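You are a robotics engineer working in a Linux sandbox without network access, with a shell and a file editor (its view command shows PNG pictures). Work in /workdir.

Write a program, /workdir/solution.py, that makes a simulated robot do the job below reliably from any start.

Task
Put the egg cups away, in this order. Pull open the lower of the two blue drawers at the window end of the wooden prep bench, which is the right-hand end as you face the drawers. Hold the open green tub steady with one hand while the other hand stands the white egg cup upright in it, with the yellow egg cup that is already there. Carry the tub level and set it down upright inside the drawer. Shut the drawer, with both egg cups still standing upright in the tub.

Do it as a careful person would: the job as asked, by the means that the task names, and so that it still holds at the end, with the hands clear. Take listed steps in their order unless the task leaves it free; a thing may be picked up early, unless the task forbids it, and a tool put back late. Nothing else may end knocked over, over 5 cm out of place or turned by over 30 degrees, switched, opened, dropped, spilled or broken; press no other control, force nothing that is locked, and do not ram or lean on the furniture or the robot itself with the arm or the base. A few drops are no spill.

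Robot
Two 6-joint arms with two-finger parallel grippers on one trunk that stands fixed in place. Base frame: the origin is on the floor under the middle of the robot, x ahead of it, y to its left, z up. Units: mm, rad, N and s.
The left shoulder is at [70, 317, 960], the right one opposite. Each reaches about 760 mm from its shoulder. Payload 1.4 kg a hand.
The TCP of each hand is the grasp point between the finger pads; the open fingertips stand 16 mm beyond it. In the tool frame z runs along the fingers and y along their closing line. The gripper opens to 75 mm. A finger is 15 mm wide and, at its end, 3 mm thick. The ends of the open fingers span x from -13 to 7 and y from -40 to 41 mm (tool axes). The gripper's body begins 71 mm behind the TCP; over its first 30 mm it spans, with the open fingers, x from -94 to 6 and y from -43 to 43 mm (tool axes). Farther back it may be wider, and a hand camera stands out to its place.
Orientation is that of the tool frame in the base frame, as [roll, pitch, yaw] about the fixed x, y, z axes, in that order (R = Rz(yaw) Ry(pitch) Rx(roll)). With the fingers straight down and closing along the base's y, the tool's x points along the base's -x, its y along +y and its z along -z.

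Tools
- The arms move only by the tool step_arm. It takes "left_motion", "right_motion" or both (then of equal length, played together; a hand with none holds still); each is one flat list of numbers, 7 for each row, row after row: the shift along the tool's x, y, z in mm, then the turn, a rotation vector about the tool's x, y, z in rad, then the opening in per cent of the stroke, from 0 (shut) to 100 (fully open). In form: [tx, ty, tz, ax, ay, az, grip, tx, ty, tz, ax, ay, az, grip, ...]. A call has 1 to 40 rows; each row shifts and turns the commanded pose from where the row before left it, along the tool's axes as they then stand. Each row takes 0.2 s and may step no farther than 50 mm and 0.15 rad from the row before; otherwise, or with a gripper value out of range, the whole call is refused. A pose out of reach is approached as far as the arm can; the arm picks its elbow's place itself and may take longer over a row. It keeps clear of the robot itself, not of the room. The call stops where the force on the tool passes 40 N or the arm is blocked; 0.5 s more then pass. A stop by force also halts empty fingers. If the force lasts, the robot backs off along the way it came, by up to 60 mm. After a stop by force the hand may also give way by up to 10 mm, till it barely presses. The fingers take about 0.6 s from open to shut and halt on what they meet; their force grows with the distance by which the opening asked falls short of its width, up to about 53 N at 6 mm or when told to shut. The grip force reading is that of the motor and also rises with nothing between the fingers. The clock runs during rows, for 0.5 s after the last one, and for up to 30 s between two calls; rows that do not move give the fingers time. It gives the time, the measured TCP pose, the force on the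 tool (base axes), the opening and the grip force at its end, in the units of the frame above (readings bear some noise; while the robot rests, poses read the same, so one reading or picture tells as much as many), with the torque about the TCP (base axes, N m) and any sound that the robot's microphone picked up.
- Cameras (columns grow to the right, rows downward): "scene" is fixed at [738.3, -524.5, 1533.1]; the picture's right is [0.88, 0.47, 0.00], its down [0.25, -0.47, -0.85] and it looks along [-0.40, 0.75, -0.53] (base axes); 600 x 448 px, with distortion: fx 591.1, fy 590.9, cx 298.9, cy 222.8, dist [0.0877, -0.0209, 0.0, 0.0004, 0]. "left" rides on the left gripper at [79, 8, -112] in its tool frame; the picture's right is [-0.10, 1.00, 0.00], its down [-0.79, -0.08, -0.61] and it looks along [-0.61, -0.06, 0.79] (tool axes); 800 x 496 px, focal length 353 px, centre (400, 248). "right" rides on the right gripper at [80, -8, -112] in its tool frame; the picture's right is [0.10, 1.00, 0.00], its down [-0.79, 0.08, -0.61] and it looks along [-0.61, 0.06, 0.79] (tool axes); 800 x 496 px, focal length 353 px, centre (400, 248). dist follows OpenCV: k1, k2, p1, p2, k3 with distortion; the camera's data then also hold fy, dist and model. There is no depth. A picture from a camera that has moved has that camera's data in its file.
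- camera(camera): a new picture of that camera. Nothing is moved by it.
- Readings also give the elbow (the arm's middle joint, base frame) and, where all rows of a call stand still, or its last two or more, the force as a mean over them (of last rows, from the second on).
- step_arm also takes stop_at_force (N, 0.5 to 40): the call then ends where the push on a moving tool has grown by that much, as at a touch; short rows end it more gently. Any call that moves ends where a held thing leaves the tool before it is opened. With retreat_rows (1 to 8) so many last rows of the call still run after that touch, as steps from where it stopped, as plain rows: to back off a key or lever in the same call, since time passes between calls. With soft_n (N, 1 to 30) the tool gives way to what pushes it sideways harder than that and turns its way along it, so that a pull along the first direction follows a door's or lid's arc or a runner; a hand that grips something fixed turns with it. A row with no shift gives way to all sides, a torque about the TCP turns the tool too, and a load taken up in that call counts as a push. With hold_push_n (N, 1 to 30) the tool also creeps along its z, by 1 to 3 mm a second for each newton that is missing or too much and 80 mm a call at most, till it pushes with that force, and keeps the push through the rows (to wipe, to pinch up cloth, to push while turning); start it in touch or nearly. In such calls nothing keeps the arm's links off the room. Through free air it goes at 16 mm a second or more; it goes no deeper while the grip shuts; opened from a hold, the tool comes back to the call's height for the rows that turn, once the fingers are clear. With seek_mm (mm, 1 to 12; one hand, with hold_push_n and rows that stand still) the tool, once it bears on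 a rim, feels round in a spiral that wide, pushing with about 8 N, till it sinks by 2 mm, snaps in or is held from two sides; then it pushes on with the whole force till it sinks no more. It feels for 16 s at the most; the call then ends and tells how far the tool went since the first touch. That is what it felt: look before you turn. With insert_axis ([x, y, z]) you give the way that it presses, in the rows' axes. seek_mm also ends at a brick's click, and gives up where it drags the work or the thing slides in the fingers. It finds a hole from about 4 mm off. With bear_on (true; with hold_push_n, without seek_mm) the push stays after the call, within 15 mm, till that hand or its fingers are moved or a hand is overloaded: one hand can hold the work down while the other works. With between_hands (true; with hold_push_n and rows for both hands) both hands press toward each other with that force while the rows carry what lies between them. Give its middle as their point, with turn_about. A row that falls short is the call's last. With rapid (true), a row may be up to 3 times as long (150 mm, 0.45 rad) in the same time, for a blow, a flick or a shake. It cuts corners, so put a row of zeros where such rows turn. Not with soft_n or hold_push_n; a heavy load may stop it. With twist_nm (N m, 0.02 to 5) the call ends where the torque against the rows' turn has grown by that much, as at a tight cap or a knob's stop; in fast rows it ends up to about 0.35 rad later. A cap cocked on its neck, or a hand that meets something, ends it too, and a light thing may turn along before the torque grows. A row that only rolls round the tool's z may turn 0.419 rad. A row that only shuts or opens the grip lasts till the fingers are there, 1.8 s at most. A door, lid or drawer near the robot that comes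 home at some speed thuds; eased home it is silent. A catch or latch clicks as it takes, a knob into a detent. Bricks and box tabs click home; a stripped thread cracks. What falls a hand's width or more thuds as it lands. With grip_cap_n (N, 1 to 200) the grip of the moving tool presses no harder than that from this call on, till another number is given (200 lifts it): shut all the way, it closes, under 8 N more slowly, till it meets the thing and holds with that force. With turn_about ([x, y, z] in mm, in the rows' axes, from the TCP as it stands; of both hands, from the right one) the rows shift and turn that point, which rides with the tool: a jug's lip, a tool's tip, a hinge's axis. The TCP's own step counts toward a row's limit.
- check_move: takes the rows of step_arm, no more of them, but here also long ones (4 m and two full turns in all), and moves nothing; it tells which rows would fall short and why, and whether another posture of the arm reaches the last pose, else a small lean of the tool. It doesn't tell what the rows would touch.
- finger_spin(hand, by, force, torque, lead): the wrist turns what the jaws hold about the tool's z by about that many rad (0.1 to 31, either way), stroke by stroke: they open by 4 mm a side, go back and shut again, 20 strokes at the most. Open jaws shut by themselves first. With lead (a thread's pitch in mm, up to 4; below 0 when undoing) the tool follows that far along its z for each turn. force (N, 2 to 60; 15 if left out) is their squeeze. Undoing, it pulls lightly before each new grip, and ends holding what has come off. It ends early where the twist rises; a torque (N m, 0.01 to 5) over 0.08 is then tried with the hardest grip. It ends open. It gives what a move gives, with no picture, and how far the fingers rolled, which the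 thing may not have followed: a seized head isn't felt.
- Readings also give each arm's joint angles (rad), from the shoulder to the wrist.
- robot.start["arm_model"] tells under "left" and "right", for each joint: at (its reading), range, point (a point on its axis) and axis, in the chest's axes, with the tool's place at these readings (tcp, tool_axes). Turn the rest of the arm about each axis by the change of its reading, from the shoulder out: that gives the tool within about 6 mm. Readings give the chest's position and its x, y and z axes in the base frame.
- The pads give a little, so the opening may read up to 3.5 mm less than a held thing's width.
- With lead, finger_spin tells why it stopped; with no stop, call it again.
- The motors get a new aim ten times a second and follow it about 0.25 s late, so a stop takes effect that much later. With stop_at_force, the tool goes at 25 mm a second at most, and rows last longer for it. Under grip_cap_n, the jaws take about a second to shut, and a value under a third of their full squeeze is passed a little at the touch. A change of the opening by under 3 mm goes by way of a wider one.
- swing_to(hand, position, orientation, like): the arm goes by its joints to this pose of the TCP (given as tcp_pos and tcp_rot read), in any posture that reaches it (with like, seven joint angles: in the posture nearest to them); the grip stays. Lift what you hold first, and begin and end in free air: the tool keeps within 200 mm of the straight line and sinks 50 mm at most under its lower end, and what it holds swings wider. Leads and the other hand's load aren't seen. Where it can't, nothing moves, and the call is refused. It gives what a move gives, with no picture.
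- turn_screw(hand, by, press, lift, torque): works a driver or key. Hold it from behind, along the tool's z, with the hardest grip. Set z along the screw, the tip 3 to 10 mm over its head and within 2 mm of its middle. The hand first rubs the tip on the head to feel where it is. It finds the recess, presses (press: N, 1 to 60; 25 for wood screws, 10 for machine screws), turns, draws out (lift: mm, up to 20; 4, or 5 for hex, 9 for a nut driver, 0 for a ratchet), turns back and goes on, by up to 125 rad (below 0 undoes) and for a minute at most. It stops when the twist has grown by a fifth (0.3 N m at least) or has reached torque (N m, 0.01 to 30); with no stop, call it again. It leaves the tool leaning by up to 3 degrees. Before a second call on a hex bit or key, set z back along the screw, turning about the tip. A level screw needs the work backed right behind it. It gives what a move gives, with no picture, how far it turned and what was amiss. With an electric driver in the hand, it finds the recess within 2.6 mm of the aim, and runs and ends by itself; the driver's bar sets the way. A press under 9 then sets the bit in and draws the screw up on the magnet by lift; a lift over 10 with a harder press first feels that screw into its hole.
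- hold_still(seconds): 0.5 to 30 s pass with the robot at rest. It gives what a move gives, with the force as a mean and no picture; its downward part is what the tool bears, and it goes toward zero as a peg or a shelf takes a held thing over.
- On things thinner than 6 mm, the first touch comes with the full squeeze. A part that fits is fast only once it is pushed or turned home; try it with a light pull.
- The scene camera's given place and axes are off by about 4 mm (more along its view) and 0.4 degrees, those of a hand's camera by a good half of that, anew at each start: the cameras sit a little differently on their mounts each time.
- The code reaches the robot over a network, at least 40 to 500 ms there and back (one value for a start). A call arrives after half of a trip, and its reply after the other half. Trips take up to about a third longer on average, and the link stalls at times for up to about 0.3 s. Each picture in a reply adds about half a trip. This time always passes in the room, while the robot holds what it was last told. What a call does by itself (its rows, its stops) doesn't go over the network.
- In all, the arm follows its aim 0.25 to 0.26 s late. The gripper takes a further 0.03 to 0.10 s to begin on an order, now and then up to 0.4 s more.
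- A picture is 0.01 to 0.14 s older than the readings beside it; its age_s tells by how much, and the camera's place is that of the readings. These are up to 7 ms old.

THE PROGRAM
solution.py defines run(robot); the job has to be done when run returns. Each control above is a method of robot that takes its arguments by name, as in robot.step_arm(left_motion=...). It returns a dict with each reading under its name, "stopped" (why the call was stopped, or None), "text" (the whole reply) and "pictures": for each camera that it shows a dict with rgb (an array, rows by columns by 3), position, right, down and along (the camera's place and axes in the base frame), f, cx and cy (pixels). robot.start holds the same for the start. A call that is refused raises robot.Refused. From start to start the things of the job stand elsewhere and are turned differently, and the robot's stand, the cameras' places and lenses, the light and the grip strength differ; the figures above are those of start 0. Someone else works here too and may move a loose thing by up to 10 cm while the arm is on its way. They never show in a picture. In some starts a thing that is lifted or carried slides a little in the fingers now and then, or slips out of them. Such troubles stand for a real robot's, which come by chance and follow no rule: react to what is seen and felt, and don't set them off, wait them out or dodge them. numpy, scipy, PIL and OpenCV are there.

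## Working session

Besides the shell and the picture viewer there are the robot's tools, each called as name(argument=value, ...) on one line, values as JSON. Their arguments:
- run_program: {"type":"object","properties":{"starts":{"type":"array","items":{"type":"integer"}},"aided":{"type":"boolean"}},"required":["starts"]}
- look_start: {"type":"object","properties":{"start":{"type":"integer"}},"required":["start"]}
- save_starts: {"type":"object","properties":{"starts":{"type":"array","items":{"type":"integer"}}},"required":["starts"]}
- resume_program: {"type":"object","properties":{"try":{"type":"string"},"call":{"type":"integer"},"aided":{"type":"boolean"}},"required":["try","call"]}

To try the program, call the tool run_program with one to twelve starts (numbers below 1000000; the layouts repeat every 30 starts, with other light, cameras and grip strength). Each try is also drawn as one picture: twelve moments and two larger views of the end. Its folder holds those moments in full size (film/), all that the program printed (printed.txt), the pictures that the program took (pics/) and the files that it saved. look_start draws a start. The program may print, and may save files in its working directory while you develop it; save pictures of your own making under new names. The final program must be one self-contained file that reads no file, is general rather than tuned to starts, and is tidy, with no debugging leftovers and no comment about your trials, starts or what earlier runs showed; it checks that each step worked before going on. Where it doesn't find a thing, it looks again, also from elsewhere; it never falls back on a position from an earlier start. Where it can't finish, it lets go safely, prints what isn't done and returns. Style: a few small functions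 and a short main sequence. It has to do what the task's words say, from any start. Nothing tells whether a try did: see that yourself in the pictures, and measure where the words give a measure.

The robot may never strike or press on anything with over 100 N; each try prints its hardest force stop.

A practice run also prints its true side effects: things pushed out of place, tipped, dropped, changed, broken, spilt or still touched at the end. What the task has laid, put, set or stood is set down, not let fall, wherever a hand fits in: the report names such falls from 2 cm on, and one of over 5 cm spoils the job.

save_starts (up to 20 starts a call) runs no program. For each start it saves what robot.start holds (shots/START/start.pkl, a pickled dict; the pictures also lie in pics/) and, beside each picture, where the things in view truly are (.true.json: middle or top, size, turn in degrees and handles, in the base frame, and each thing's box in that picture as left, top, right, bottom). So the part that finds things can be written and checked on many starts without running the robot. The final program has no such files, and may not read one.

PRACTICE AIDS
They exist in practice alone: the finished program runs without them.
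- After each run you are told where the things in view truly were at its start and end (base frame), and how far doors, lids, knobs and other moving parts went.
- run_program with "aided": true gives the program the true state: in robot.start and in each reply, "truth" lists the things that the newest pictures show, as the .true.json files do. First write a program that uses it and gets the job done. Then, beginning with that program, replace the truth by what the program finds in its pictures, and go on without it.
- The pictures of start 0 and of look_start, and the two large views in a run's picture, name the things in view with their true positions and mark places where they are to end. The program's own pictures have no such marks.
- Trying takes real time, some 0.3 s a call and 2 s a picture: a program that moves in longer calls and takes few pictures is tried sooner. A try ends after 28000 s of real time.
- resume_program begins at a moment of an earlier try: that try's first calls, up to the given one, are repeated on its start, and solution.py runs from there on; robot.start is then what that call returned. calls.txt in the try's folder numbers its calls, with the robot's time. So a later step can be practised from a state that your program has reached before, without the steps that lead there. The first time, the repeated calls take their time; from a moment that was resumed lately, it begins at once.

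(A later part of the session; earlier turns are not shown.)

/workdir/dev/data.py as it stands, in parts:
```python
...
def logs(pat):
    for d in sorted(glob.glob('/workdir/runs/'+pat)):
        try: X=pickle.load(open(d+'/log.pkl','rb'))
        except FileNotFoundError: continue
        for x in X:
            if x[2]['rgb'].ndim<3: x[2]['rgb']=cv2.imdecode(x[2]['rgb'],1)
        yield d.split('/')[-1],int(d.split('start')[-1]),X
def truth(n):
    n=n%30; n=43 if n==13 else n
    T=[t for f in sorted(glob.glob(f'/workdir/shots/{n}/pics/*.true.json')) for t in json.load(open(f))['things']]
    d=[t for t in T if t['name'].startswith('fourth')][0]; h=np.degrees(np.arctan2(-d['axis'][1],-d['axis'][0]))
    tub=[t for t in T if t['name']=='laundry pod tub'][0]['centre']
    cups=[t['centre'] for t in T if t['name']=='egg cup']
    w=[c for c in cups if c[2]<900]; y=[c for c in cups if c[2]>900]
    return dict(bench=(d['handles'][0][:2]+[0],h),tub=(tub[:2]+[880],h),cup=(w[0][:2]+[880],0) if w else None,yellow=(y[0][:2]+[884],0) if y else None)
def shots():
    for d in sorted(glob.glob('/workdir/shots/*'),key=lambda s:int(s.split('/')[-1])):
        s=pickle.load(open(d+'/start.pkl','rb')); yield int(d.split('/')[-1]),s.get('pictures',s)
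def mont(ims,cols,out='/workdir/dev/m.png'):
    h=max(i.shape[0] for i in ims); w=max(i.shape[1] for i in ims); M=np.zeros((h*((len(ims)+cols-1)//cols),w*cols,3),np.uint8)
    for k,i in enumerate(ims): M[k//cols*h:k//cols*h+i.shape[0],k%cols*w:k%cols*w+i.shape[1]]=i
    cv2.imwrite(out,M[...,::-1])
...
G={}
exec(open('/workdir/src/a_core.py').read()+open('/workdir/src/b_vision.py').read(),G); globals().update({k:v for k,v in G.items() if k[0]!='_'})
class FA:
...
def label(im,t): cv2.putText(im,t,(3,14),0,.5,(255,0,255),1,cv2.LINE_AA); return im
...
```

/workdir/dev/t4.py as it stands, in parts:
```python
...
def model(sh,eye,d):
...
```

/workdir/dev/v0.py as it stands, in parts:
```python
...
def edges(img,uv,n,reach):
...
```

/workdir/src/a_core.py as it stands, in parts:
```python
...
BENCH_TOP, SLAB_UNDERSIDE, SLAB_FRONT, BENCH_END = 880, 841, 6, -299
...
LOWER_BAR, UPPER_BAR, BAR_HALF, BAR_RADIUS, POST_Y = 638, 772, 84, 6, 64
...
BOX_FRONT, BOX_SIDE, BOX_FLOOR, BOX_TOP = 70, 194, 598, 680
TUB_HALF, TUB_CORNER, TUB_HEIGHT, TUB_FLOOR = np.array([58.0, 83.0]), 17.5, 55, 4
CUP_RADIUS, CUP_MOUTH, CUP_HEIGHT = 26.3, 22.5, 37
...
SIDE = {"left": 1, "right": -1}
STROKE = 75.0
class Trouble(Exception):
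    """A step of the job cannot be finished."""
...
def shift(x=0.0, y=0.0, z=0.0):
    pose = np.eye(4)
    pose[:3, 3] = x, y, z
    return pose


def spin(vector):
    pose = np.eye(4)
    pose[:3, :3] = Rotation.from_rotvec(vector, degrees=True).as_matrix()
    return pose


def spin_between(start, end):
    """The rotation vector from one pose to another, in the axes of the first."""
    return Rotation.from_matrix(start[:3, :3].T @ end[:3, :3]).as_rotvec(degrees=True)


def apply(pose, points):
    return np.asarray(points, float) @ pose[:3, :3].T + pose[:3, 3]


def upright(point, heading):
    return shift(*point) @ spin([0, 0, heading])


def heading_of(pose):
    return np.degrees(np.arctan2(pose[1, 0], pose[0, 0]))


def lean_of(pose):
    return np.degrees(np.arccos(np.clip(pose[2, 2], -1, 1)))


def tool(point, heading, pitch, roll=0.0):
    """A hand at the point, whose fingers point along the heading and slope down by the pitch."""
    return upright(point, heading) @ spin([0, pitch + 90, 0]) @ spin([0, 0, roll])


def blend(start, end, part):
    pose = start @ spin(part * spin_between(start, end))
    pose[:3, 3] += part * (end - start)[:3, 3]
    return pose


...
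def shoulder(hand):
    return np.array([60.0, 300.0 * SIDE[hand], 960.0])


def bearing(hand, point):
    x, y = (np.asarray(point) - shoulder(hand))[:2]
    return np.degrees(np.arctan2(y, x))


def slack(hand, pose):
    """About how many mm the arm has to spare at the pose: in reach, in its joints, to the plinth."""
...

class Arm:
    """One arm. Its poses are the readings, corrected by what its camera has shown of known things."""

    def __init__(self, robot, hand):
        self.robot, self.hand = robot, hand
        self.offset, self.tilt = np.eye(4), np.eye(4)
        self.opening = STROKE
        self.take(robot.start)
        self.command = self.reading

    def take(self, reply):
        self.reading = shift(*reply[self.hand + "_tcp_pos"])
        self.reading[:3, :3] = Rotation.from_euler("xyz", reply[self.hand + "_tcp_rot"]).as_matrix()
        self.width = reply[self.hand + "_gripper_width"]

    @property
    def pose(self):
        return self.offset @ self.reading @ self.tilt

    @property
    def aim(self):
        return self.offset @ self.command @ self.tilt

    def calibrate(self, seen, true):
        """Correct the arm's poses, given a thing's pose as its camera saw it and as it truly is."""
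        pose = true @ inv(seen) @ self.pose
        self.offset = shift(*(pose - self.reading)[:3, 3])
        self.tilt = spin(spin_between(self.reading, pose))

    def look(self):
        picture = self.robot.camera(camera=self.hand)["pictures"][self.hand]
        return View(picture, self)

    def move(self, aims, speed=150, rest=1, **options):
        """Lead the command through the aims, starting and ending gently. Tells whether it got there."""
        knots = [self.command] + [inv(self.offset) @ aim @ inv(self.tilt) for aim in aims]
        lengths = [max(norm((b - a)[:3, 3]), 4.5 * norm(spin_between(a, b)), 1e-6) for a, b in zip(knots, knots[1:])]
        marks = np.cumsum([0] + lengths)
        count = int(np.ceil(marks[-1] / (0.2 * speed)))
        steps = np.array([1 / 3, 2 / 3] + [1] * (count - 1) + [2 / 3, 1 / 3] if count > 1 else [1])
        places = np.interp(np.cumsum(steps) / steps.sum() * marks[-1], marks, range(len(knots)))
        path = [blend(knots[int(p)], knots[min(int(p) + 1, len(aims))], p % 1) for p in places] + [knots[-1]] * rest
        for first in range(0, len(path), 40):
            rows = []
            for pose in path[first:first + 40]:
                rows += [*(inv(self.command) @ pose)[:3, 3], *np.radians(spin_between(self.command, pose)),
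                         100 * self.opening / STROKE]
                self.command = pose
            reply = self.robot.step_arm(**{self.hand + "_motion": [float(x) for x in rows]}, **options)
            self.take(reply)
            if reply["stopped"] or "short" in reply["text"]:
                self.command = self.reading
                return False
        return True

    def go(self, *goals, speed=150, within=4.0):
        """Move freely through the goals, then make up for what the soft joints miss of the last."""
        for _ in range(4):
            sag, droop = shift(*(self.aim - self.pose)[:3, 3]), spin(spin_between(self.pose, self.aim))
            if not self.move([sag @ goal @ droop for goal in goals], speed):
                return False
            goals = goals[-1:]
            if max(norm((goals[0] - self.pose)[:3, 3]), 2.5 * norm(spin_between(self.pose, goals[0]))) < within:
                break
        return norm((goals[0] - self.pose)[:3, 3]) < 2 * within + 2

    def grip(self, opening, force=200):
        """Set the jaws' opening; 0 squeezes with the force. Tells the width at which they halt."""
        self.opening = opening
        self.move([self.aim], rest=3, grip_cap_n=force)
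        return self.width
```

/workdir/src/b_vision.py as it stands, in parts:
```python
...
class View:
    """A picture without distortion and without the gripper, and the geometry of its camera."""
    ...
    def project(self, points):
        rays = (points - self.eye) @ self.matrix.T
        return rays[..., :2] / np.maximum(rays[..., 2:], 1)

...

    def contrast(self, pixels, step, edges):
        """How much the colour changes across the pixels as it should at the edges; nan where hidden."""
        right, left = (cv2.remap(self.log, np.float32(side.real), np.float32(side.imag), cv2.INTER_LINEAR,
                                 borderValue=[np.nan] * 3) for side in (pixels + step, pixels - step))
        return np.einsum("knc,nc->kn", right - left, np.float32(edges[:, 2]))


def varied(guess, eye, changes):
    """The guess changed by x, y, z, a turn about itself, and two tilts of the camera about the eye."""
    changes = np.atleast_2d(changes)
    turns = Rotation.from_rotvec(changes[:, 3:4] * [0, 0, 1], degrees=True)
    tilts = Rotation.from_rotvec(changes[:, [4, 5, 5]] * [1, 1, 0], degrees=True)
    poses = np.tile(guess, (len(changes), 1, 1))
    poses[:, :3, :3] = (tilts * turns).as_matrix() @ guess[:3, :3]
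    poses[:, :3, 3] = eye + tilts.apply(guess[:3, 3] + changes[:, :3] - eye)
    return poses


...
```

```bash
cd /workdir && python - <<'EOF'
s=open('src/a_core.py').read()
a=s.index('class Arm:')
s=s[:a]+'''class Arm:
    """One arm. Its poses are the readings, corrected by what its camera has shown of known things."""

    def __init__(self, robot, hand):
        self.robot, self.hand, self.side = robot, hand, SIDE[hand]
        self.home = tool([290, 320 * self.side, 1040], 7 - 8 * self.side, 70)
        self.errors, self.opening, self.load = (np.eye(4), np.eye(4)), STROKE, None
        self.take(robot.start)
        self.command = self.reading

    def take(self, reply):
        self.reading = shift(*reply[self.hand + "_tcp_pos"])
        self.reading[:3, :3] = Rotation.from_euler("xyz", reply[self.hand + "_tcp_rot"]).as_matrix()
        self.width = reply[self.hand + "_gripper_width"]

    @property
    def pose(self):
        return self.errors[0] @ self.reading @ self.errors[1]

    def as_read(self, pose):
        return inv(self.errors[0]) @ pose @ inv(self.errors[1])

    def calibrate(self, seen, true):
        """Correct the arm's poses, given a thing's pose as its camera saw it and as it truly is."""
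        pose = true @ inv(seen) @ self.pose
        self.errors = shift(*(pose - self.reading)[:3, 3]), spin(spin_between(self.reading, pose))

    def spare(self, *poses):
        return min(slack(self.hand, self.as_read(pose)) for pose in poses)

    def choose(self, options, poses_for=lambda pose: [pose], spare=18):
        """The first option whose poses are well in reach, or else the one that comes nearest to it."""
        return max(options, key=lambda option: min(spare, self.spare(*poses_for(option))))

    def look(self):
        return View(self.robot.camera(camera=self.hand)["pictures"][self.hand], self)

    def drive(self, knots, speed, rest=1, **options):
        """Lead the command through the knots, starting and ending gently. Tells what ended the move."""
        knots = [self.command, *knots]
        lengths = [max(distance(a, b), 4.5 * norm(spin_between(a, b)), 1e-6) for a, b in zip(knots, knots[1:])]
        marks = np.cumsum([0] + lengths)
        count = int(np.ceil(marks[-1] / (0.2 * speed)))
        steps = np.array([1 / 3, 2 / 3] + [1] * (count - 1) + [2 / 3, 1 / 3] if count > 1 else [1])
        places = np.interp(np.cumsum(steps) / steps.sum() * marks[-1], marks, range(len(knots)))
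        path = [blend(knots[int(p)], knots[min(int(p) + 1, len(lengths))], p % 1) for p in places] + [knots[-1]] * rest
        for first in range(0, len(path), 40):
            rows = []
            for pose in path[first:first + 40]:
                rows += [*(inv(self.command) @ pose)[:3, 3], *np.radians(spin_between(self.command, pose)),
                         100 * self.opening / STROKE]
                self.command = pose
            reply = self.robot.step_arm(**{self.hand + "_motion": [float(x) for x in rows]}, **options)
            self.take(reply)
            if reply["stopped"] or "short" in reply["text"]:
                self.command = self.reading
                return "blocked" if reply["stopped"] else "short"
        return "done"

    def move(self, *goals, speed=150):
        """Move through the goals, leading by as much as the soft joints give at the start."""
        sag, droop = shift(*(self.command - self.reading)[:3, 3]), spin(spin_between(self.reading, self.command))
        return self.drive([sag @ self.as_read(goal) @ droop for goal in goals], speed)

    def go(self, *goals, speed=150, within=4.0):
        """Move freely through the goals, then make up for what is missed of the last. Tells whether it is there."""
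        for _ in range(4):
            if self.move(*goals, speed=speed) == "blocked":
                return False
            goals = goals[-1:]
            if max(distance(goals[0], self.pose), 2 * norm(spin_between(self.pose, goals[0]))) < within:
                break
        return distance(goals[0], self.pose) < 2 * within + 2

    def press(self, *goals, speed):
        """Move through the goals against a resistance, then take the strain off where the hand has got to."""
        sag = shift(*(self.command - self.reading)[:3, 3])
        self.move(*goals, speed=speed)
        self.drive([sag @ self.reading], speed)

    def grip(self, opening, force=200):
        """Set the jaws' opening; 0 squeezes with the force. Tells the width at which they halt."""
        self.opening = opening
        self.drive([self.command], 100, rest=3, grip_cap_n=force)
        return self.width
'''
s=s.replace('''def upright(point''','''def distance(start, end):
    return norm((end - start)[:3, 3])


def upright(point''')
open('src/a_core.py','w').write(s)
EOF
cat > src/c_steps.py <<'EOF'


# ---------------------------------------------------------------- steps

PULL, TUB_PINCH, CUP_PINCH = 335, 40, 33
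MEETING = [450, -10, 905]


def vantage(arm, point, away, heading=None, steepest=53):
    """A pose from which the hand's camera sees the point clear of the fingers, from so far away."""
    heading = bearing(arm.hand, point) if heading is None else heading
    back = shift(0.26 * away - 79, -8 * arm.side, 112 - 0.97 * away)
    return arm.choose([tool(point, heading, pitch) @ back for pitch in range(steepest, 31, -3)])


def find_bench(arms):
    for turn in 0, 20, -20:
        for arm in arms:
            arm.go(shift(z=0 if turn else 110) @ arm.pose, shift(x=abs(turn)) @ arm.home @ spin([0, 0, turn]), within=15)
        fits = [fit(arm.look(), bench_model, upright([520, 80, 0], 15), [70, 220, 7, 22, 2.5, 2.5], 40) for arm in arms]
        (_, first, _), (_, second, _) = fits
        if min(matches for *_, matches in fits) > 0.6 and distance(first, second) < 110:
            bench = blend(first, second, 0.5)
            for arm, (seen, *_) in zip(arms, fits):
                arm.calibrate(seen, bench)
            return bench
    raise Trouble("the bench's drawers were not found")


def bar_grip(arm, bench, pulled):
    return arm.choose([bench @ tool([-pulled, 0, LOWER_BAR], 0, pitch, 90 * arm.side) for pitch in range(42, 97, 2)], spare=8)


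def open_drawer(arm, bench):
    grip = bar_grip(arm, bench, 0)
    arm.opening = 40
    arm.move(bench @ tool([-170, 0, 900], 0, 65, 63 * arm.side), grip @ shift(z=-120))
    for back in 45, 0:
        seen, _, matches = fit(arm.look(), bench_model, bench, [12, 12, 7, 3, 2.5, 2.5], 14)
        print("bar", matches, (seen - bench)[:3, 3])
        arm.calibrate(seen, bench)
        arm.go(grip @ shift(z=-back), speed=80)
    print("width", arm.grip(0))
    path = [bar_grip(arm, bench, pulled) for pulled in range(15, PULL + 25, 15)]
    arm.press(*itertools.takewhile(lambda pose: arm.spare(pose) > 5, path), speed=80)
    end, errors = arm.pose, arm.errors
    print("end", (inv(bench) @ end)[:3, 3], arm.width)
    arm.grip(36)
    arm.go(arm.pose @ shift(z=-110), shift(x=40, z=270) @ arm.pose, arm.home, within=15)
    return end, errors


def shut_drawer(arm, bench, end, errors):
    arm.errors, arm.opening = errors, 38
    arm.go(shift(x=40, z=270) @ end, end @ shift(z=-110), end @ shift(z=-40))
    arm.look()
    arm.go(end, speed=60)
    print("width", arm.grip(0))
    pulled = -(inv(bench) @ end)[0, 3]
    arm.press(*[bar_grip(arm, bench, left) for left in np.arange(pulled - 30, -30, -15)], speed=55)
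    print("end", (inv(bench) @ arm.pose)[:3, 3], arm.width)
    arm.grip(36)
    arm.go(arm.pose @ shift(z=-120), within=15)
    print("shut", fit(arm.look(), bench_model, bench, [12, 12, 7, 3, 2.5, 2.5], 14)[2])
    arm.go(bench @ tool([-170, 0, 900], 0, 65, 63 * arm.side), arm.home, within=15)


def wall_grip(arm, tub, pitch):
    return tub @ tool([0, (TUB_HALF[1] - 0.5) * arm.side, TUB_PINCH], 0, pitch)


def stowed(bench, pulled):
    return bench @ shift(-66 - (pulled - 290) / 2, -15, BOX_FLOOR)


def pinch_tub(arm, tub, stow, held_by=None):
    """Look at the tub from near by, and pinch the end wall on the arm's side."""
    arm.opening = 30
    arm.go(vantage(arm, apply(tub, [0, 35 * arm.side, 40]), 250, heading_of(tub)), within=10)
    seen, level, matches = fit(arm.look(), tub_model, tub, [40, 40, 7, 8, 2.5, 2.5], 14)
    print("tub", matches, (seen - tub)[:3, 3], lean_of(seen))
    tub = held_by.pose @ held_by.load if held_by else level
    arm.calibrate(seen, tub)
    pitch = arm.choose(range(50, 35, -2), lambda p: [wall_grip(arm, pose, p) for pose in (shift(z=35) @ tub, *stow)])
    grip = wall_grip(arm, tub, pitch)
    arm.go(shift(z=35) @ grip @ shift(z=-25))
    seen, _, matches = fit(arm.look(), tub_model, tub, [4, 4, 4, 1.5, 1.5, 1.5], 5)
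    print("tub", matches, (seen - tub)[:3, 3], lean_of(seen), "pitch", pitch)
    arm.calibrate(seen, tub)
    arm.go(grip @ shift(z=-22), grip, speed=50, within=3)
    arm.load = inv(arm.pose) @ tub
    print("width", arm.grip(0))
    return tub


def carry(arm, *poses, speed=90, within=6):
    return arm.go(*[pose @ inv(arm.load) for pose in poses], speed=speed, within=within)


def let_go(arm, opening):
    arm.grip(opening)
    arm.load = None
    arm.move(arm.pose @ shift(z=-30), shift(z=50) @ arm.pose @ shift(z=-70), speed=70)


def fetch_tub(robot, left, right, bench, stow):
    scene = View(robot.camera(camera="scene")["pictures"]["scene"])
    tub, _, matches = fit(scene, tub_model, bench @ shift(120, 0, BENCH_TOP), [80, 100, 1, 8, 0.01, 0.01], 14)
    print("scene tub", matches, tub[:3, 3])
    arm = max((right, left), key=lambda arm: min(0, arm.spare(wall_grip(arm, tub, 36))))
    tub = pinch_tub(arm, tub, [stow] if arm is right else [])
    lifted = shift(z=25) @ tub
    if arm is left:
        carry(left, lifted, lifted @ shift(x=-150), upright([450, 40, 905], 5))
        pinch_tub(right, left.pose @ left.load, [stow], left)
        let_go(left, 30)
        left.go(left.home, within=15)
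        lifted = right.pose @ right.load
    carry(right, lifted, lifted @ shift(x=-60), upright(MEETING, 40))
    right.look()


def fetch_cup(arm, bench):
    arm.opening = STROKE
    cup = bench @ shift(140, 250, BENCH_TOP)
    for away, spread in (360, 90), (220, 45), (145, 15):
        arm.go(vantage(arm, apply(cup, [0, 0, CUP_HEIGHT]), away), within=10)
        seen, level, matches = fit(arm.look(), cup_model, cup, [spread, spread, 6, 1, 1, 1], 7)
        print("cup", matches, level[:3, 3], seen[:3, 3])
        cup = level
    arm.calibrate(seen, cup)
    point = apply(cup, [0, 0, CUP_PINCH])
    grip = arm.choose([tool(point, bearing(arm.hand, point), pitch) for pitch in range(50, 35, -2)], lambda g: [g, shift(z=25) @ g])
    arm.go(shift(z=12) @ grip @ shift(z=-35), grip, speed=50, within=2.5)
    arm.look()
    arm.load = inv(arm.pose) @ upright(cup[:3, 3], heading_of(upright(point, bearing(arm.hand, point))))
    print("width", arm.grip(0, 25))
    lifted = shift(z=25) @ arm.pose @ arm.load
    carry(arm, lifted, lifted @ shift(x=-40, z=45))
    arm.look()


def stand_cup(left, right):
    tub = right.pose @ right.load
    heading = bearing("left", tub[:3, 3])
    pose = upright(apply(tub, [0, 37, TUB_FLOOR]), heading)
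    carry(left, pose @ shift(-50, 0, 115))
    view = left.look()
    seen, _, matches = fit(view, tub_model, tub, [15, 15, 10, 4, 2.5, 2.5], 12)
    yellow, _, sure = fit(view, cup_in_tub_model, seen @ shift(z=TUB_FLOOR), [20, 35, 1, 1, 0.01, 0.01], 7)
    print("tub", matches, (seen - tub)[:3, 3], spin_between(tub, seen), "yellow", sure, (inv(seen) @ yellow)[:3, 3])
    pose = seen @ upright([-3, 39, TUB_FLOOR], heading - heading_of(seen))
    carry(left, pose @ shift(z=70), pose @ shift(z=14), speed=50, within=2.5)
    left.look()
    left.press(pose @ shift(z=-10) @ inv(left.load), speed=25)
    print("down", (inv(pose) @ left.pose @ left.load)[:3, 3])
    left.grip(left.width + 9)
    left.look()
    left.load = None
    left.move(shift(z=55) @ left.pose @ shift(z=-12), speed=50)
    left.go(vantage(left, apply(seen, [0, 0, 40]), 230), within=10)
    view = left.look()
    seen, _, matches = fit(view, tub_model, seen, [15, 15, 10, 4, 2.5, 2.5], 12)
    print("tub", matches, spin_between(tub, seen), [fit(view, cup_in_tub_model, seen @ shift(0, y, TUB_FLOOR), [12, 12, 1, 1, 0.01, 0.01], 7)[2] for y in (-25, 39)])
    left.go(left.home, within=15)


def stow_tub(arm, stow):
    above = shift(z=MEETING[2] - BOX_FLOOR) @ stow @ shift(x=-60)
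    carry(arm, above, stow @ shift(-10, 0, 150), stow @ shift(z=15))
    arm.look()
    arm.press(stow @ shift(z=-14) @ inv(arm.load), speed=30)
    print("down", (inv(stow) @ arm.pose @ arm.load)[:3, 3])
    arm.grip(24)
    arm.load = None
    arm.move(shift(z=100) @ arm.pose, speed=70)
    arm.go(vantage(arm, apply(stow, [0, 0, 40]), 260, steepest=68), within=10)
    view = arm.look()
    seen, _, matches = fit(view, tub_model, stow, [15, 15, 10, 4, 2.5, 2.5], 12)
    print("tub", matches, (inv(stow) @ seen)[:3, 3], [fit(view, cup_in_tub_model, seen @ shift(0, y, TUB_FLOOR), [12, 12, 1, 1, 0.01, 0.01], 7)[2] for y in (-25, 39)])
    arm.go(shift(z=120) @ arm.pose, arm.home, within=15)


def run(robot):
    left, right = Arm(robot, "left"), Arm(robot, "right")
    bench = find_bench((left, right))
    print(bench[:3, 3], heading_of(bench))
    puller = min((left, right), key=lambda arm: norm(bench[:3, 3] - shoulder(arm.hand)))
    end, errors = open_drawer(puller, bench)
    stow = stowed(bench, -(inv(bench) @ end)[0, 3])
    fetch_tub(robot, left, right, bench, stow)
    fetch_cup(left, bench)
    stand_cup(left, right)
    if puller is right:
        right.errors = errors
    stow_tub(right, stow)
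    shut_drawer(puller, bench, end, errors)
EOF
cat > dev/hook.py <<'EOF'

# ---- development wrapper
import pickle as _pk, sys as _sys, builtins as _b
_LOG=[]; _run=run; _TR=[]; _print=_b.print; _fit=fit
np.set_printoptions(precision=1,suppress=True,linewidth=200)
def _fmt(a): return ' '.join('%.2f'%x if isinstance(x,(float,np.floating)) else _fmt(x) if isinstance(x,list) else str(x) for x in a)
def print(*a):
    _TR.append('>> '+_fmt(a))
    if _sys._getframe(1).f_code.co_name=='run': _print(_fmt(a))
def fit(view,model,guess,spread,grain,*a,**k):
    r=_fit(view,model,guess,spread,grain,*a,**k); name=getattr(model,'__name__','?')
    _LOG[-1][3].setdefault('fits',[]).append((name,guess,list(spread),grain,r,apply(r[0],model(apply(inv(r[0]),view.eye))[:,0])))
    _TR.append('   fit %s q %.2f seen %s head %.1f lean %.1f d %s'%(name,r[2],r[0][:3,3],heading_of(r[0]),lean_of(r[0]),(r[0]-guess)[:3,3]))
    return r
class _Spy:
    def __init__(s,r): s.r=r; s.start=r.start; s.Refused=r.Refused; s.last=r.start; s.truth=r.start.get('truth'); s.n=0
    def __getattr__(s,name):
        f=getattr(s.r,name)
        def g(**kw):
            fr=_sys._getframe(1); st=[]
            while fr and fr.f_code.co_name!='run': st.append(fr.f_code.co_name); fr=fr.f_back
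            r=f(**kw); s.truth=r.get('truth',s.truth); s.n+=1
            arm=_sys._getframe(1).f_locals.get('self')
            if name=='camera':
                corr=arm.pose@inv(arm.reading) if isinstance(arm,Arm) else np.eye(4)
                _LOG.append(('%d:%s'%(len(_LOG),'<'.join(st[1:3])),kw['camera'],r['pictures'][kw['camera']],dict(truth=s.truth,corr=corr,last={k:v for k,v in s.last.items() if k not in('pictures','left','right','scene','truth')})))
                tr=' '.join('%s%s t%s y%s'%(t['name'][:3],[round(c) for c in t['centre']],t.get('tilt'),t.get('yaw')) for t in r.get('truth') or [] if t['name'] in('egg cup','laundry pod tub'))
                _TR.append('  #%d [pic %d %s] %s'%(s.n,len(_LOG)-1,kw['camera'],tr))
            elif name!='check_move':
                s.last=r; h='left' if 'left_motion' in kw else 'right'; lag=''
                if isinstance(arm,Arm): lag=str(np.round(np.array(r[h+'_tcp_pos'])-arm.command[:3,3],1))
                extra=[l for l in r['text'].split('\n') if not l.startswith(('left_','right_','clock','chest','left joints','right joints'))]
                _TR.append(_fmt(['  #%d %.1f %s %s'%(s.n,r['clock'],h[0],'<'.join([x for x in st[1:] if x not in('move',)][:3])),np.array(r[h+'_tcp_pos']).round().astype(int),'lag',lag,'w',str(r[h+'_gripper_width']),r['stopped'] or '',*extra]))
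            return r
        return g
def run(robot):
    try: _run(_Spy(robot))
    finally:
        for x in _LOG:
            x[2]['rgb']=cv2.imencode('.png',x[2]['rgb'])[1]
        _pk.dump(_LOG,open('log.pkl','wb')); open('trace.txt','w').write('\n'.join(_TR)+'\n')
EOF
cat > dev/mk.sh <<'EOF'
#!/bin/sh
cd /workdir; cat src/a_core.py src/b_vision.py src/c_steps.py > solution.py
[ "$1" = final ] || cat dev/hook.py >> solution.py
python -c "import ast;ast.parse(open('solution.py').read())"
EOF
chmod +x dev/mk.sh; dev/mk.sh
cat > dev/logm.py <<'EOF'
import sys; sys.path[:0]=['/workdir/dev']
from data import *
# usage: logm.py cols scale run:idx,idx|tagword ...
cols,sc=int(sys.argv[1]),float(sys.argv[2]); ims=[]
for a in sys.argv[3:]:
    run,_,ids=a.partition(':')
    for d,n,X in logs(run):
        for i,x in enumerate(X):
            if ids and not any(str(i)==k if k.isdigit() else (int(k.split('-')[0])<=i<=int(k.split('-')[1])) if k[0].isdigit() else k in x[0] for k in ids.split(',')): continue
            v=view(x); im=x[2]['rgb'].copy() if x[1]!='scene' else v.rgb; t=''
            for f in x[3].get('fits',[]):
                t+=' %.2f'%f[4][2]
                for p in v.project(f[5]): cv2.circle(im,np.int32(np.clip(p,-9,900)*8),10,(255,0,0),-1,cv2.LINE_AA,3)
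            ims.append(label(cv2.resize(im[:400],None,fx=sc,fy=sc,interpolation=cv2.INTER_AREA),'%d %s%s'%(n,x[0][:14],t)))
mont(ims,cols)
EOF
```

```text
(no output)
```

run_program(starts=[3], aided=true)

```text
start 3: the program ran to its end; ended at 160 s after 74 calls; force stops 0; side effects: none; picture: runs/009_start3/film.png
truly, at the start (base frame, mm): fourth lower bench drawer from the left middle [762.0, -101.0, 619.0], slid to 0.0 (shut 0.0, open 405.0); egg cup middle [673.0, 224.0, 898.0], turned 132.0 degrees; laundry pod tub middle [620.0, -80.0, 907.0], turned 90.0 degrees; pod tub top [620.0, -80.0, 884.0], turned 90.0 degrees; egg cup middle [635.0, -105.0, 902.0], turned 90.0 degrees; third upper bench drawer from the left middle [763.0, 333.0, 754.0], slid to 0.0 (shut 0.0, open 405.0); fourth upper bench drawer from the left middle [763.0, -101.0, 754.0], slid to 0.0 (shut 0.0, open 405.0)
truly, at the end (base frame, mm): fourth lower bench drawer from the left middle [762.0, -101.0, 619.0], slid to 0.3 (shut 0.0, open 405.0); egg cup middle [774.0, -68.0, 620.0], turned 64.0 degrees; laundry pod tub middle [781.0, -99.0, 625.0], turned 92.0 degrees
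truly, parts that move: fourth lower bench drawer from the left slides from 0 (shut) to 405 (open) mm: 0 at the start, 0 to 297.7 on the way, 0.3 at the end; third upper bench drawer from the left slides from 0 (shut) to 405 (open) mm: 0 at the start, 0 to 0 on the way, 0 at the end; fourth upper bench drawer from the left slides from 0 (shut) to 405 (open) mm: 0 at the start, 0 to 0 on the way, 0 at the end
[ 538.1 -101.1    0. ] 0.39
```

```bash
cd /workdir && cat runs/009_start3/trace.txt | cut -c1-190; python dev/logm.py 4 0.5 '009_start3:4-19'
```

```text
  #1 3.0 l go<find_bench [ 292  320 1040] lag [2.  0.  0.4] w 74.8 
  #2 6.1 r go<find_bench [ 292 -320 1040] lag [ 1.8 -0.4  0.4] w 75.1 
  #3 [pic 0 left] egg[673, 224, 898] t0 y132.0 lau[620, -80, 907] t0 y90.0 egg[635, -105, 902] t0 y90.0
   fit bench_model q 0.89 seen [535.9 -96.   -4.8] head 0.2 lean 0.5 d [  15.9 -176.    -4.8]
  #4 [pic 1 right] egg[673, 224, 898] t0 y132.0 lau[620, -80, 907] t0 y90.0 egg[635, -105, 902] t0 y90.0
   fit bench_model q 0.87 seen [516.2 -73.2   3.2] head 0.6 lean 1.7 d [  -3.8 -153.2    3.2]
>> [ 538.1 -101.1    0. ] 0.39
  #5 12.8 r open_drawer [ 438 -101  720] lag [-2.3  0.6  2.1] w 39.9 
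  #6 [pic 2 right] egg[673, 224, 898] t0 y132.0 lau[620, -80, 907] t0 y90.0 egg[635, -105, 902] t0 y90.0
   fit bench_model q 0.91 seen [548.4 -89.3  -8.2] head 1.8 lean 0.6 d [10.3 11.8 -8.2]
>> bar 0.91 [10.3 11.8 -8.2]
  #7 16.5 r go<open_drawer [512 -98 664] lag [-0.1  1.9  5.8] w 39.9 
  #8 17.5 r go<open_drawer [512 -98 661] lag [2.5 3.2 6.7] w 39.9 
  #9 [pic 3 right] egg[673, 224, 898] t0 y132.0 lau[620, -80, 907] t0 y90.0 egg[635, -105, 902] t0 y90.0
   fit bench_model q 0.79 seen [ 529.9 -100.7    0.7] head -0.6 lean 1.0 d [-8.2  0.4  0.7]
>> bar 0.79 [-8.2  0.4  0.7]
  #10 20.6 r go<open_drawer [544 -95 632] lag [1.4 2.4 6.9] w 39.9 
  #11 22.2 r grip<open_drawer [546 -95 632] lag [2.6 2.6 7.6] w 11.7 
>> width 11.70
  #12 29.4 r press<open_drawer [238 -95 636] lag [39.9  4.7 12.2] w 11.3 
  #13 31.4 r press<open_drawer [240 -94 636] lag [5.2 2.9 7.5] w 11.3 
>> end [-305.     2.1  642.5] 11.30
  #14 33.0 r grip<open_drawer [238 -98 630] lag [ 2.9 -0.4  2.3] w 36.6 
  #15 38.6 r go<open_drawer [ 294 -313 1028] lag [-1.  -0.4 -2.5] w 36.6 
  #16 [pic 4 scene] egg[673, 224, 898] t0 y132.0 lau[620, -80, 907] t0 y90.0 egg[635, -105, 902] t0 y90.0
   fit tub_model q 0.99 seen [617.2 -77.3 879.6] head -0.1 lean 0.0 d [-40.9  23.   -0.4]
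>> scene tub 0.99 [617.2 -77.3 879.6]
  #17 43.1 r go<pinch_tub<fetch_tub [ 551  -99 1027] lag [-1.  -2.   3.1] w 30.5 
  #18 [pic 5 right] egg[673, 224, 898] t0 y132.0 lau[620, -80, 907] t0 y90.0 egg[635, -105, 902] t0 y90.0
   fit tub_model q 1.00 seen [612.6 -92.  878.9] head -0.5 lean 2.8 d [ -4.5 -14.7  -0.7]
>> tub 1.00 [ -4.5 -14.7  -0.7] 2.79
  #19 45.9 r go<pinch_tub<fetch_tub [ 608 -162  971] lag [-2.7  0.4  4.4] w 30.5 
  #20 [pic 6 right] egg[673, 224, 898] t0 y132.0 lau[620, -80, 907] t0 y90.0 egg[635, -105, 902] t0 y90.0
   fit tub_model q 1.00 seen [621.1 -88.2 879.8] head -1.0 lean 0.2 d [ 0.7 -0.4  0.1]
>> tub 1.00 [ 0.7 -0.4  0.1] 0.24 pitch 50
  #21 49.3 r go<pinch_tub<fetch_tub [ 624 -165  914] lag [-3.6 -0.3  2.9] w 30.5 
  #22 50.9 r grip<pinch_tub<fetch_tub [ 629 -160  918] lag [0.7 4.9 7.1] w 2.3 
>> width 2.30
  #23 55.2 r go<carry<fetch_tub [508 -79 922] lag [ -0.3  -5.8 -10.2] w 2.2 
  #24 57.0 r go<carry<fetch_tub [507 -70 932] lag [ -2.1  -7.2 -17.4] w 2.2 
  #25 58.0 r go<carry<fetch_tub [507 -69 941] lag [ -3.4  -7.7 -15.7] w 2.2 
  #26 [pic 7 right] egg[673, 224, 898] t0 y132.0 lau[451, -8, 924] t6 y130.0 egg[480, -19, 921] t6 y130.0
  #27 61.5 l go<fetch_cup [ 521  185 1089] lag [-0.5  1.1  2. ] w 74.8 
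  #28 [pic 8 left] egg[673, 224, 898] t0 y132.0 lau[451, -8, 924] t6 y130.0 egg[480, -18, 921] t6 y130.0
   fit cup_model q 0.48 seen [671.3 218.5 879.4] head 0.4 lean 0.0 d [-5.  68.6 -0.6]
>> cup 0.48 [671.3 218.4 880. ] [671.3 218.5 879.4]
  #29 64.3 l go<fetch_cup [ 622  217 1005] lag [-3.5 -2.   2.7] w 74.8 
  #30 [pic 9 left] egg[673, 224, 898] t0 y132.0 lau[451, -8, 924] t6 y130.0 egg[480, -18, 921] t6 y130.0
   fit cup_model q 0.55 seen [669.  222.  879.7] head 0.4 lean 0.3 d [-2.3  3.6 -0.3]
>> cup 0.55 [668.3 222.  880. ] [669.  222.  879.7]
  #31 66.6 l go<fetch_cup [682 216 967] lag [-2.2 -2.1  4.2] w 74.8 
  #32 [pic 10 left] egg[673, 224, 898] t0 y132.0 lau[451, -7, 924] t6 y130.0 egg[480, -18, 921] t6 y130.0
   fit cup_model q 0.86 seen [669.8 221.6 881.6] head 0.4 lean 0.8 d [ 1.4 -0.4  1.6]
>> cup 0.86 [668.6 222.2 880. ] [669.8 221.6 881.6]
  #33 70.2 l go<fetch_cup [676 227 914] lag [-2.5 -0.7  5.4] w 74.8 
  #34 [pic 11 left] egg[673, 224, 898] t0 y132.0 lau[451, -7, 925] t6 y130.0 egg[480, -18, 922] t6 y130.0
  #35 72.9 l grip<fetch_cup [678 226 914] lag [-1.2 -0.8  4.8] w 50.8 
>> width 50.80
  #36 75.3 l go<carry<fetch_cup [639 232 968] lag [ -0.1  -0.7 -10.6] w 50.8 
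  #37 76.2 l go<carry<fetch_cup [638 232 982] lag [ -0.5  -1.1 -12.7] w 50.8 
  #38 [pic 12 left] egg[633, 232, 966] t1 y132.0 lau[451, -7, 925] t6 y130.0 egg[480, -17, 922] t6 y130.0
  #39 81.3 l go<carry<stand_cup [ 397   55 1067] lag [ 1.9  0.3 -5.6] w 50.7 
  #40 82.3 l go<carry<stand_cup [ 392   54 1062] lag [-0.1  1.  -3.3] w 50.7 
  #41 [pic 13 left] egg[388, 57, 1047] t0 y101.0 lau[451, -7, 926] t6 y130.0 egg[480, -17, 923] t6 y130.0
   fit tub_model q 0.65 seen [452.8 -23.3 901.4] head 44.3 lean 2.7 d [  4.1 -12.7  -5.2]
   fit cup_in_tub_model q 0.73 seen [467.8 -15.5 905.4] head 44.3 lean 2.7 d [14.8  7.9  0. ]
>> tub 0.65 [  4.1 -12.7  -5.2] [2.4 1.7 4.1] yellow 0.73 [16.1 -4.7  4.6]
  #42 87.2 l go<carry<stand_cup [435   8 963] lag [0.1 2.4 4. ] w 50.7 
  #43 88.2 l go<carry<stand_cup [434   6 955] lag [-0.5  1.7  3.7] w 50.7 
  #44 [pic 14 left] egg[430, 10, 940] t3 y101.0 lau[451, -6, 926] t6 y130.0 egg[480, -17, 923] t6 y130.0
  #45 90.7 l press<stand_cup [434   5 935] lag [0.8 0.1 7.1] w 50.7 
  #46 91.6 l press<stand_cup [435   4 935] lag [-0.3  0.8  4. ] w 50.7 
>> down [ 3.  -1.1 -6.1]
  #47 93.0 l grip<stand_cup [435   5 935] lag [-0.1  1.4  3.8] w 59.7 
  #48 [pic 15 left] egg[427, 12, 918] t6 y102.0 lau[451, -7, 926] t6 y130.0 egg[480, -17, 923] t6 y130.0
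  #49 95.9 l stand_cup [427  10 986] lag [-1.   1.6 -9. ] w 59.7 
  #50 97.7 l go<stand_cup [ 418    7 1051] lag [-0.6  2.8  0.4] w 59.7 
  #51 [pic 16 left] egg[427, 12, 918] t6 y102.0 lau[451, -7, 926] t6 y130.0 egg[480, -17, 923] t6 y130.0
   fit tub_model q 0.72 seen [465.4 -30.2 891.6] head 43.6 lean 2.1 d [12.6 -6.9 -9.8]
   fit cup_in_tub_model q 0.77 seen [478.8 -23.7 895. ] head 43.6 lean 2.1 d [-4.  24.7  0.2]
   fit cup_in_tub_model q 0.90 seen [425.1   3.3 896.7] head 43.6 lean 2.1 d [-13.6   5.3  -0. ]
>> tub 0.72 [1.7 1.5 3.4] 0.77 0.90
  #52 102.5 l go<stand_cup [ 301  320 1040] lag [ 2.2 -0.4 -0. ] w 59.7 
  #53 109.3 r go<carry<stow_tub [ 465 -190  656] lag [-9.6 -4.6 -4.2] w 2.2 
  #54 110.3 r go<carry<stow_tub [ 474 -193  646] lag [-7.6 -4.8 -3.1] w 2.2 
  #55 [pic 17 right] egg[462, -80, 628] t4 y63.0 lau[469, -111, 635] t4 y91.0 egg[484, -136, 632] t4 y90.0
  #56 113.0 r press<stow_tub [ 487 -184  631] lag [ 7.8  4.5 12.6] w 2.2 
  #57 115.2 r press<stow_tub [ 490 -182  631] lag [-4.7 -2.5 -3.1] w 2.2 
>> down [19.1 13.2  5.6]
  #58 116.7 r grip<stow_tub [ 490 -181  632] lag [-4.5 -2.  -3. ] w 24.5 
  #59 119.7 r stow_tub [ 495 -180  732] lag [ 0.2 -0.8 -3. ] w 24.5 
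  #60 122.1 r go<stow_tub [ 429 -124  764] lag [-1.6 -4.5 -4.9] w 24.5 
  #61 [pic 18 right] egg[476, -68, 620] t0 y64.0 lau[483, -99, 625] t0 y92.0 egg[499, -124, 620] t0 y91.0
   fit tub_model q 1.00 seen [ 471.1 -107.   601. ] head 2.2 lean 2.4 d [6.4 9.6 3. ]
   fit cup_in_tub_model q 0.99 seen [ 487.  -131.9  605.9] head 2.2 lean 2.4 d [14.8 -0.   0.5]
   fit cup_in_tub_model q 0.99 seen [463.9 -76.2 604.7] head 2.2 lean 2.4 d [-5.8 -8.2  0.3]
>> tub 1.00 [6.4 9.6 3. ] 0.99 0.99
  #62 127.4 r go<stow_tub [ 299 -309 1034] lag [-0.2 -0.1 -3.8] w 24.5 
  #63 132.8 r go<shut_drawer [235 -95 681] lag [-3.2 -1.3  1.4] w 38.3 
  #64 133.8 r go<shut_drawer [240 -93 676] lag [-1.4 -0.3  1.3] w 38.3 
  #65 [pic 19 right] egg[476, -68, 620] t0 y64.0 lau[483, -99, 625] t0 y92.0 egg[499, -124, 620] t0 y91.0
  #66 136.1 r go<shut_drawer [239 -95 636] lag [-3.  -0.7  1.9] w 38.3 
  #67 137.7 r grip<shut_drawer [242 -94 636] lag [-0.   0.3  1.7] w 11.2 
>> width 11.20
  #68 146.8 r press<shut_drawer [550 -95 628] lag [-16.5   0.   -1.7] w 11.2  heard: click
  #69 147.8 r press<shut_drawer [551 -95 628] lag [-19.7  -0.3  -1.7] w 11.2 
  #70 149.6 r press<shut_drawer [550 -94 628] lag [-1.   0.9  2.2] w 11.2 
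>> end [  4.3   0.1 635.1] 11.20
  #71 152.1 r grip<shut_drawer [550 -94 628] lag [-1.2  1.3  2.4] w 36.1 
  #72 154.4 r go<shut_drawer [466 -92 705] lag [-0.1 -0.9 -5.6] w 36.1 
  #73 [pic 20 right] egg[774, -68, 620] t0 y64.0 lau[781, -99, 625] t0 y92.0 egg[797, -124, 620] t0 y91.0
   fit bench_model q 0.90 seen [ 509.1 -101.     0.3] head -0.4 lean 2.6 d [-29.    0.1   0.3]
>> shut 0.90
  #74 159.8 r go<shut_drawer [ 296 -311 1035] lag [-1.5  1.2 -4.1] w 36.1 
```

View /workdir/dev/m.png

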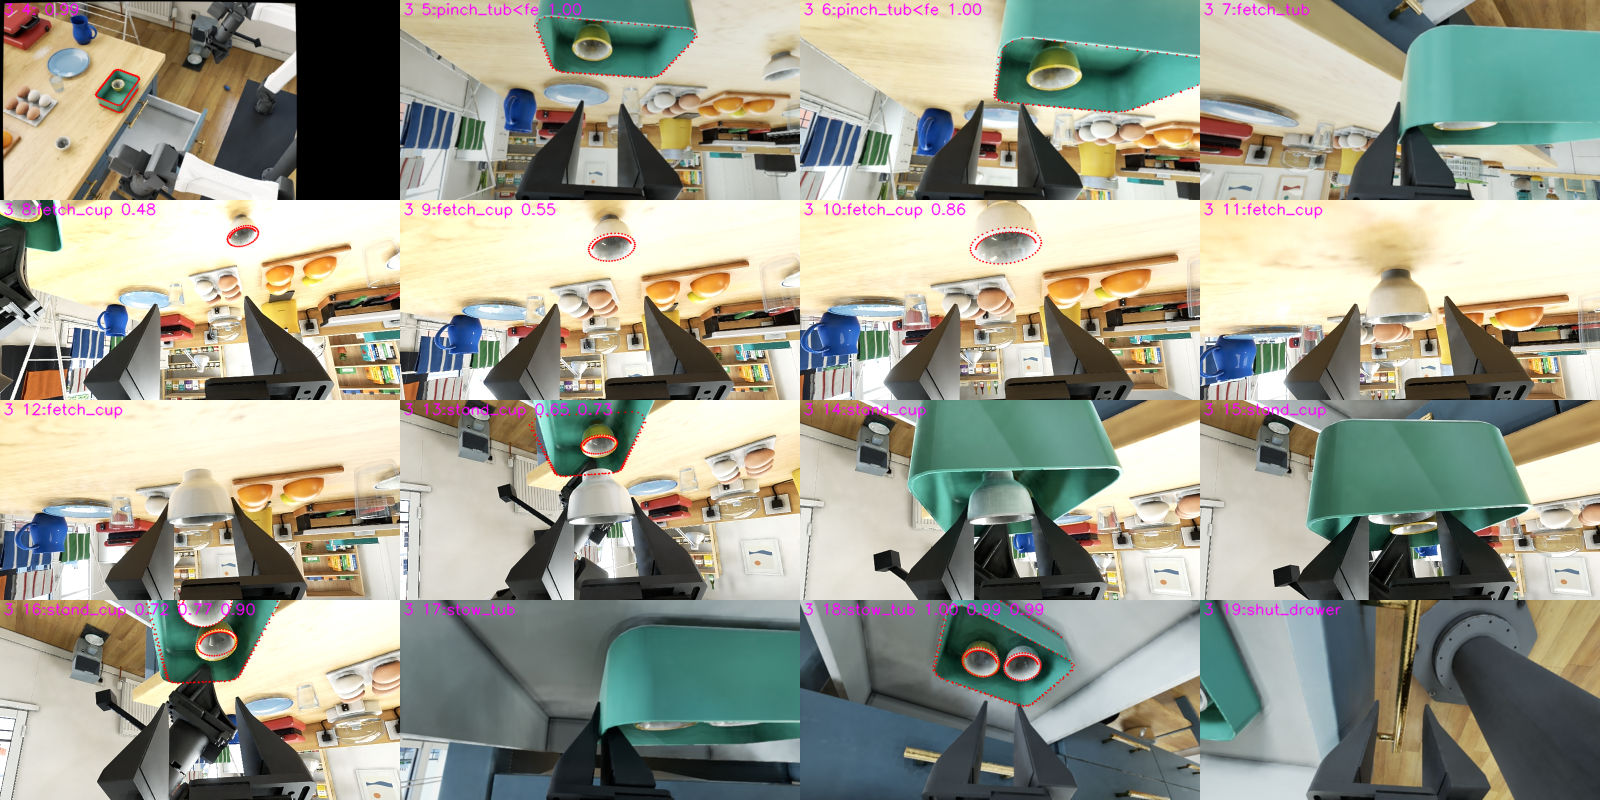

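```bash
cd /workdir && python - <<'EOF'
s=open('src/b_vision.py').read()
a=s.index('    def contrast('); b=s.index('def varied(')
s=s[:a]+'''    def colours(self, pixels):
        """The logarithms of red, green and blue at the pixels; nan where hidden."""
        return cv2.remap(self.log, np.float32(pixels.real), np.float32(pixels.imag), cv2.INTER_LINEAR, borderValue=[np.nan] * 3)

    def contrast(self, pixels, step, edges):
        """How much the colour changes across the pixels as it should at the edges."""
        return np.einsum("knc,nc->kn", self.colours(pixels + step) - self.colours(pixels - step), np.float32(edges[:, 2]))


'''+s[b:]
s+='''

def spot_cup(view, bench):
    """The place on the bench that looks most like a cup's mouth: grey, and darker than the wood all round it."""
    places = apply(bench, np.mgrid[15:285:3, BENCH_END:650:3, BENCH_TOP + CUP_HEIGHT:1e3:1e3].reshape(3, -1).T)
    ring = Rotation.from_rotvec(np.outer(range(0, 360, 30), [0, 0, 1]), degrees=True).apply([1, 0, 0])
    inside, outside = (view.colours(view.project(places[:, None] + radius * ring) @ [1, 1j]) for radius in (11, 35))
    inside = inside.mean(1, keepdims=True)
    darker = np.sort(np.nan_to_num(outside - inside)[..., 0], 1)[:, 2:6].mean(1)
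    scores = np.nan_to_num(darker * (np.ptp(inside[:, 0], axis=1) < 0.3) * (darker < 1.5))
    return shift(*places[scores.argmax()]) @ shift(z=-CUP_HEIGHT), scores, places
'''
open('src/b_vision.py','w').write(s)
EOF
cat > dev/z8.py <<'EOF'
import sys,time; sys.path[:0]=['dev']
from data import *
S=[(n,'s',(0,'scene',p['scene'])) for n,p in shots()]+[(n,i,X[i]) for d,n,X in logs('008*') for i in(0,5,7,8)]+[(n,i,X[i]) for d,n,X in logs('009*') for i in(8,9,10)]
ims=[]; o=[]
for n,i,x in S:
    T=truth(n); B=upright(*T['bench']); v=view(x)
    if not T['cup']: continue
    c,sc,pl=spot_cup(v,B); d=norm(pl[:,:2]-T['cup'][0][:2],axis=1); t=sc[d<30].max(); f=sc[d>45].max()
    o.append('%d/%s %.2f %.2f'%(n,i,t,f))
    if t<f+.1 or f>.25:
        im=v.rgb.copy(); cv2.circle(im,np.int32(v.project(pl[d>45][sc[d>45].argmax()])),12,(255,0,0),2); cv2.circle(im,np.int32(np.clip(v.project(pl[d.argmin()]),-50,900)),12,(0,0,255),2)
        ims.append(label(cv2.resize(im[:400],None,fx=.4,fy=.4,interpolation=cv2.INTER_AREA),o[-1]))
print(' | '.join(o))
mont(ims,5)
EOF
python dev/z8.py
```

```text
0/s 0.47 0.74 | 1/s 0.58 0.50 | 2/s 1.08 0.61 | 3/s 0.81 0.50 | 4/s 0.74 0.66 | 5/s 0.73 0.81 | 6/s 0.85 0.66 | 7/s 0.42 0.44 | 8/s 0.49 0.48 | 9/s 0.48 0.48 | 10/s 0.76 0.39 | 11/s 0.96 0.80 | 12/s 0.74 0.48 | 14/s 0.89 0.68 | 15/s 0.56 0.37 | 16/s 0.55 0.45 | 17/s 0.60 0.61 | 18/s 0.43 0.34 | 19/s 0.46 0.56 | 20/s 0.48 0.64 | 21/s 0.86 0.71 | 22/s 0.84 0.60 | 23/s 0.64 0.66 | 24/s 0.88 0.53 | 25/s 0.56 0.49 | 26/s 0.86 0.91 | 27/s 0.33 0.42 | 28/s 0.71 0.47 | 29/s 0.67 0.53 | 43/s 0.98 0.96 | 30/0 0.57 0.95 | 30/5 1.01 0.41 | 30/7 0.36 0.98 | 30/8 0.93 0.35 | 31/0 0.42 0.57 | 31/5 0.00 0.37 | 31/7 0.91 0.47 | 31/8 0.94 0.56 | 35/0 0.67 0.65 | 35/5 1.21 0.83 | 35/7 0.63 0.77 | 35/8 1.06 0.75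 | 37/0 0.44 0.89 | 37/5 0.00 0.36 | 37/7 1.05 0.54 | 37/8 0.94 0.33 | 39/0 0.65 0.82 | 39/5 0.44 0.31 | 39/7 1.09 0.48 | 39/8 0.99 0.55 | 41/0 0.73 0.96 | 41/5 0.96 0.43 | 41/7 0.66 0.55 | 41/8 0.84 0.88 | 44/0 0.49 0.77 | 44/5 0.86 0.37 | 44/7 0.65 0.40 | 44/8 0.86 0.39 | 49/0 0.76 0.45 | 49/5 0.60 0.45 | 49/7 0.73 0.69 | 49/8 0.82 0.60 | 51/0 0.51 0.33 | 51/5 0.25 0.76 | 51/7 0.05 0.80 | 51/8 0.53 0.77 | 52/0 0.52 0.68 | 52/5 0.41 0.57 | 52/7 0.45 0.40 | 52/8 0.69 0.60 | 56/0 0.44 0.80 | 56/5 0.77 0.95 | 56/7 0.39 0.94 | 56/8 0.77 0.85 | 59/0 0.50 0.49 | 59/5 0.00 0.37 | 59/7 0.11 0.46 | 59/8 0.66 0.53 | 3/8 0.73 0.81 | 3/9 0.78 0.52 | 3/10 0.65 0.55
```

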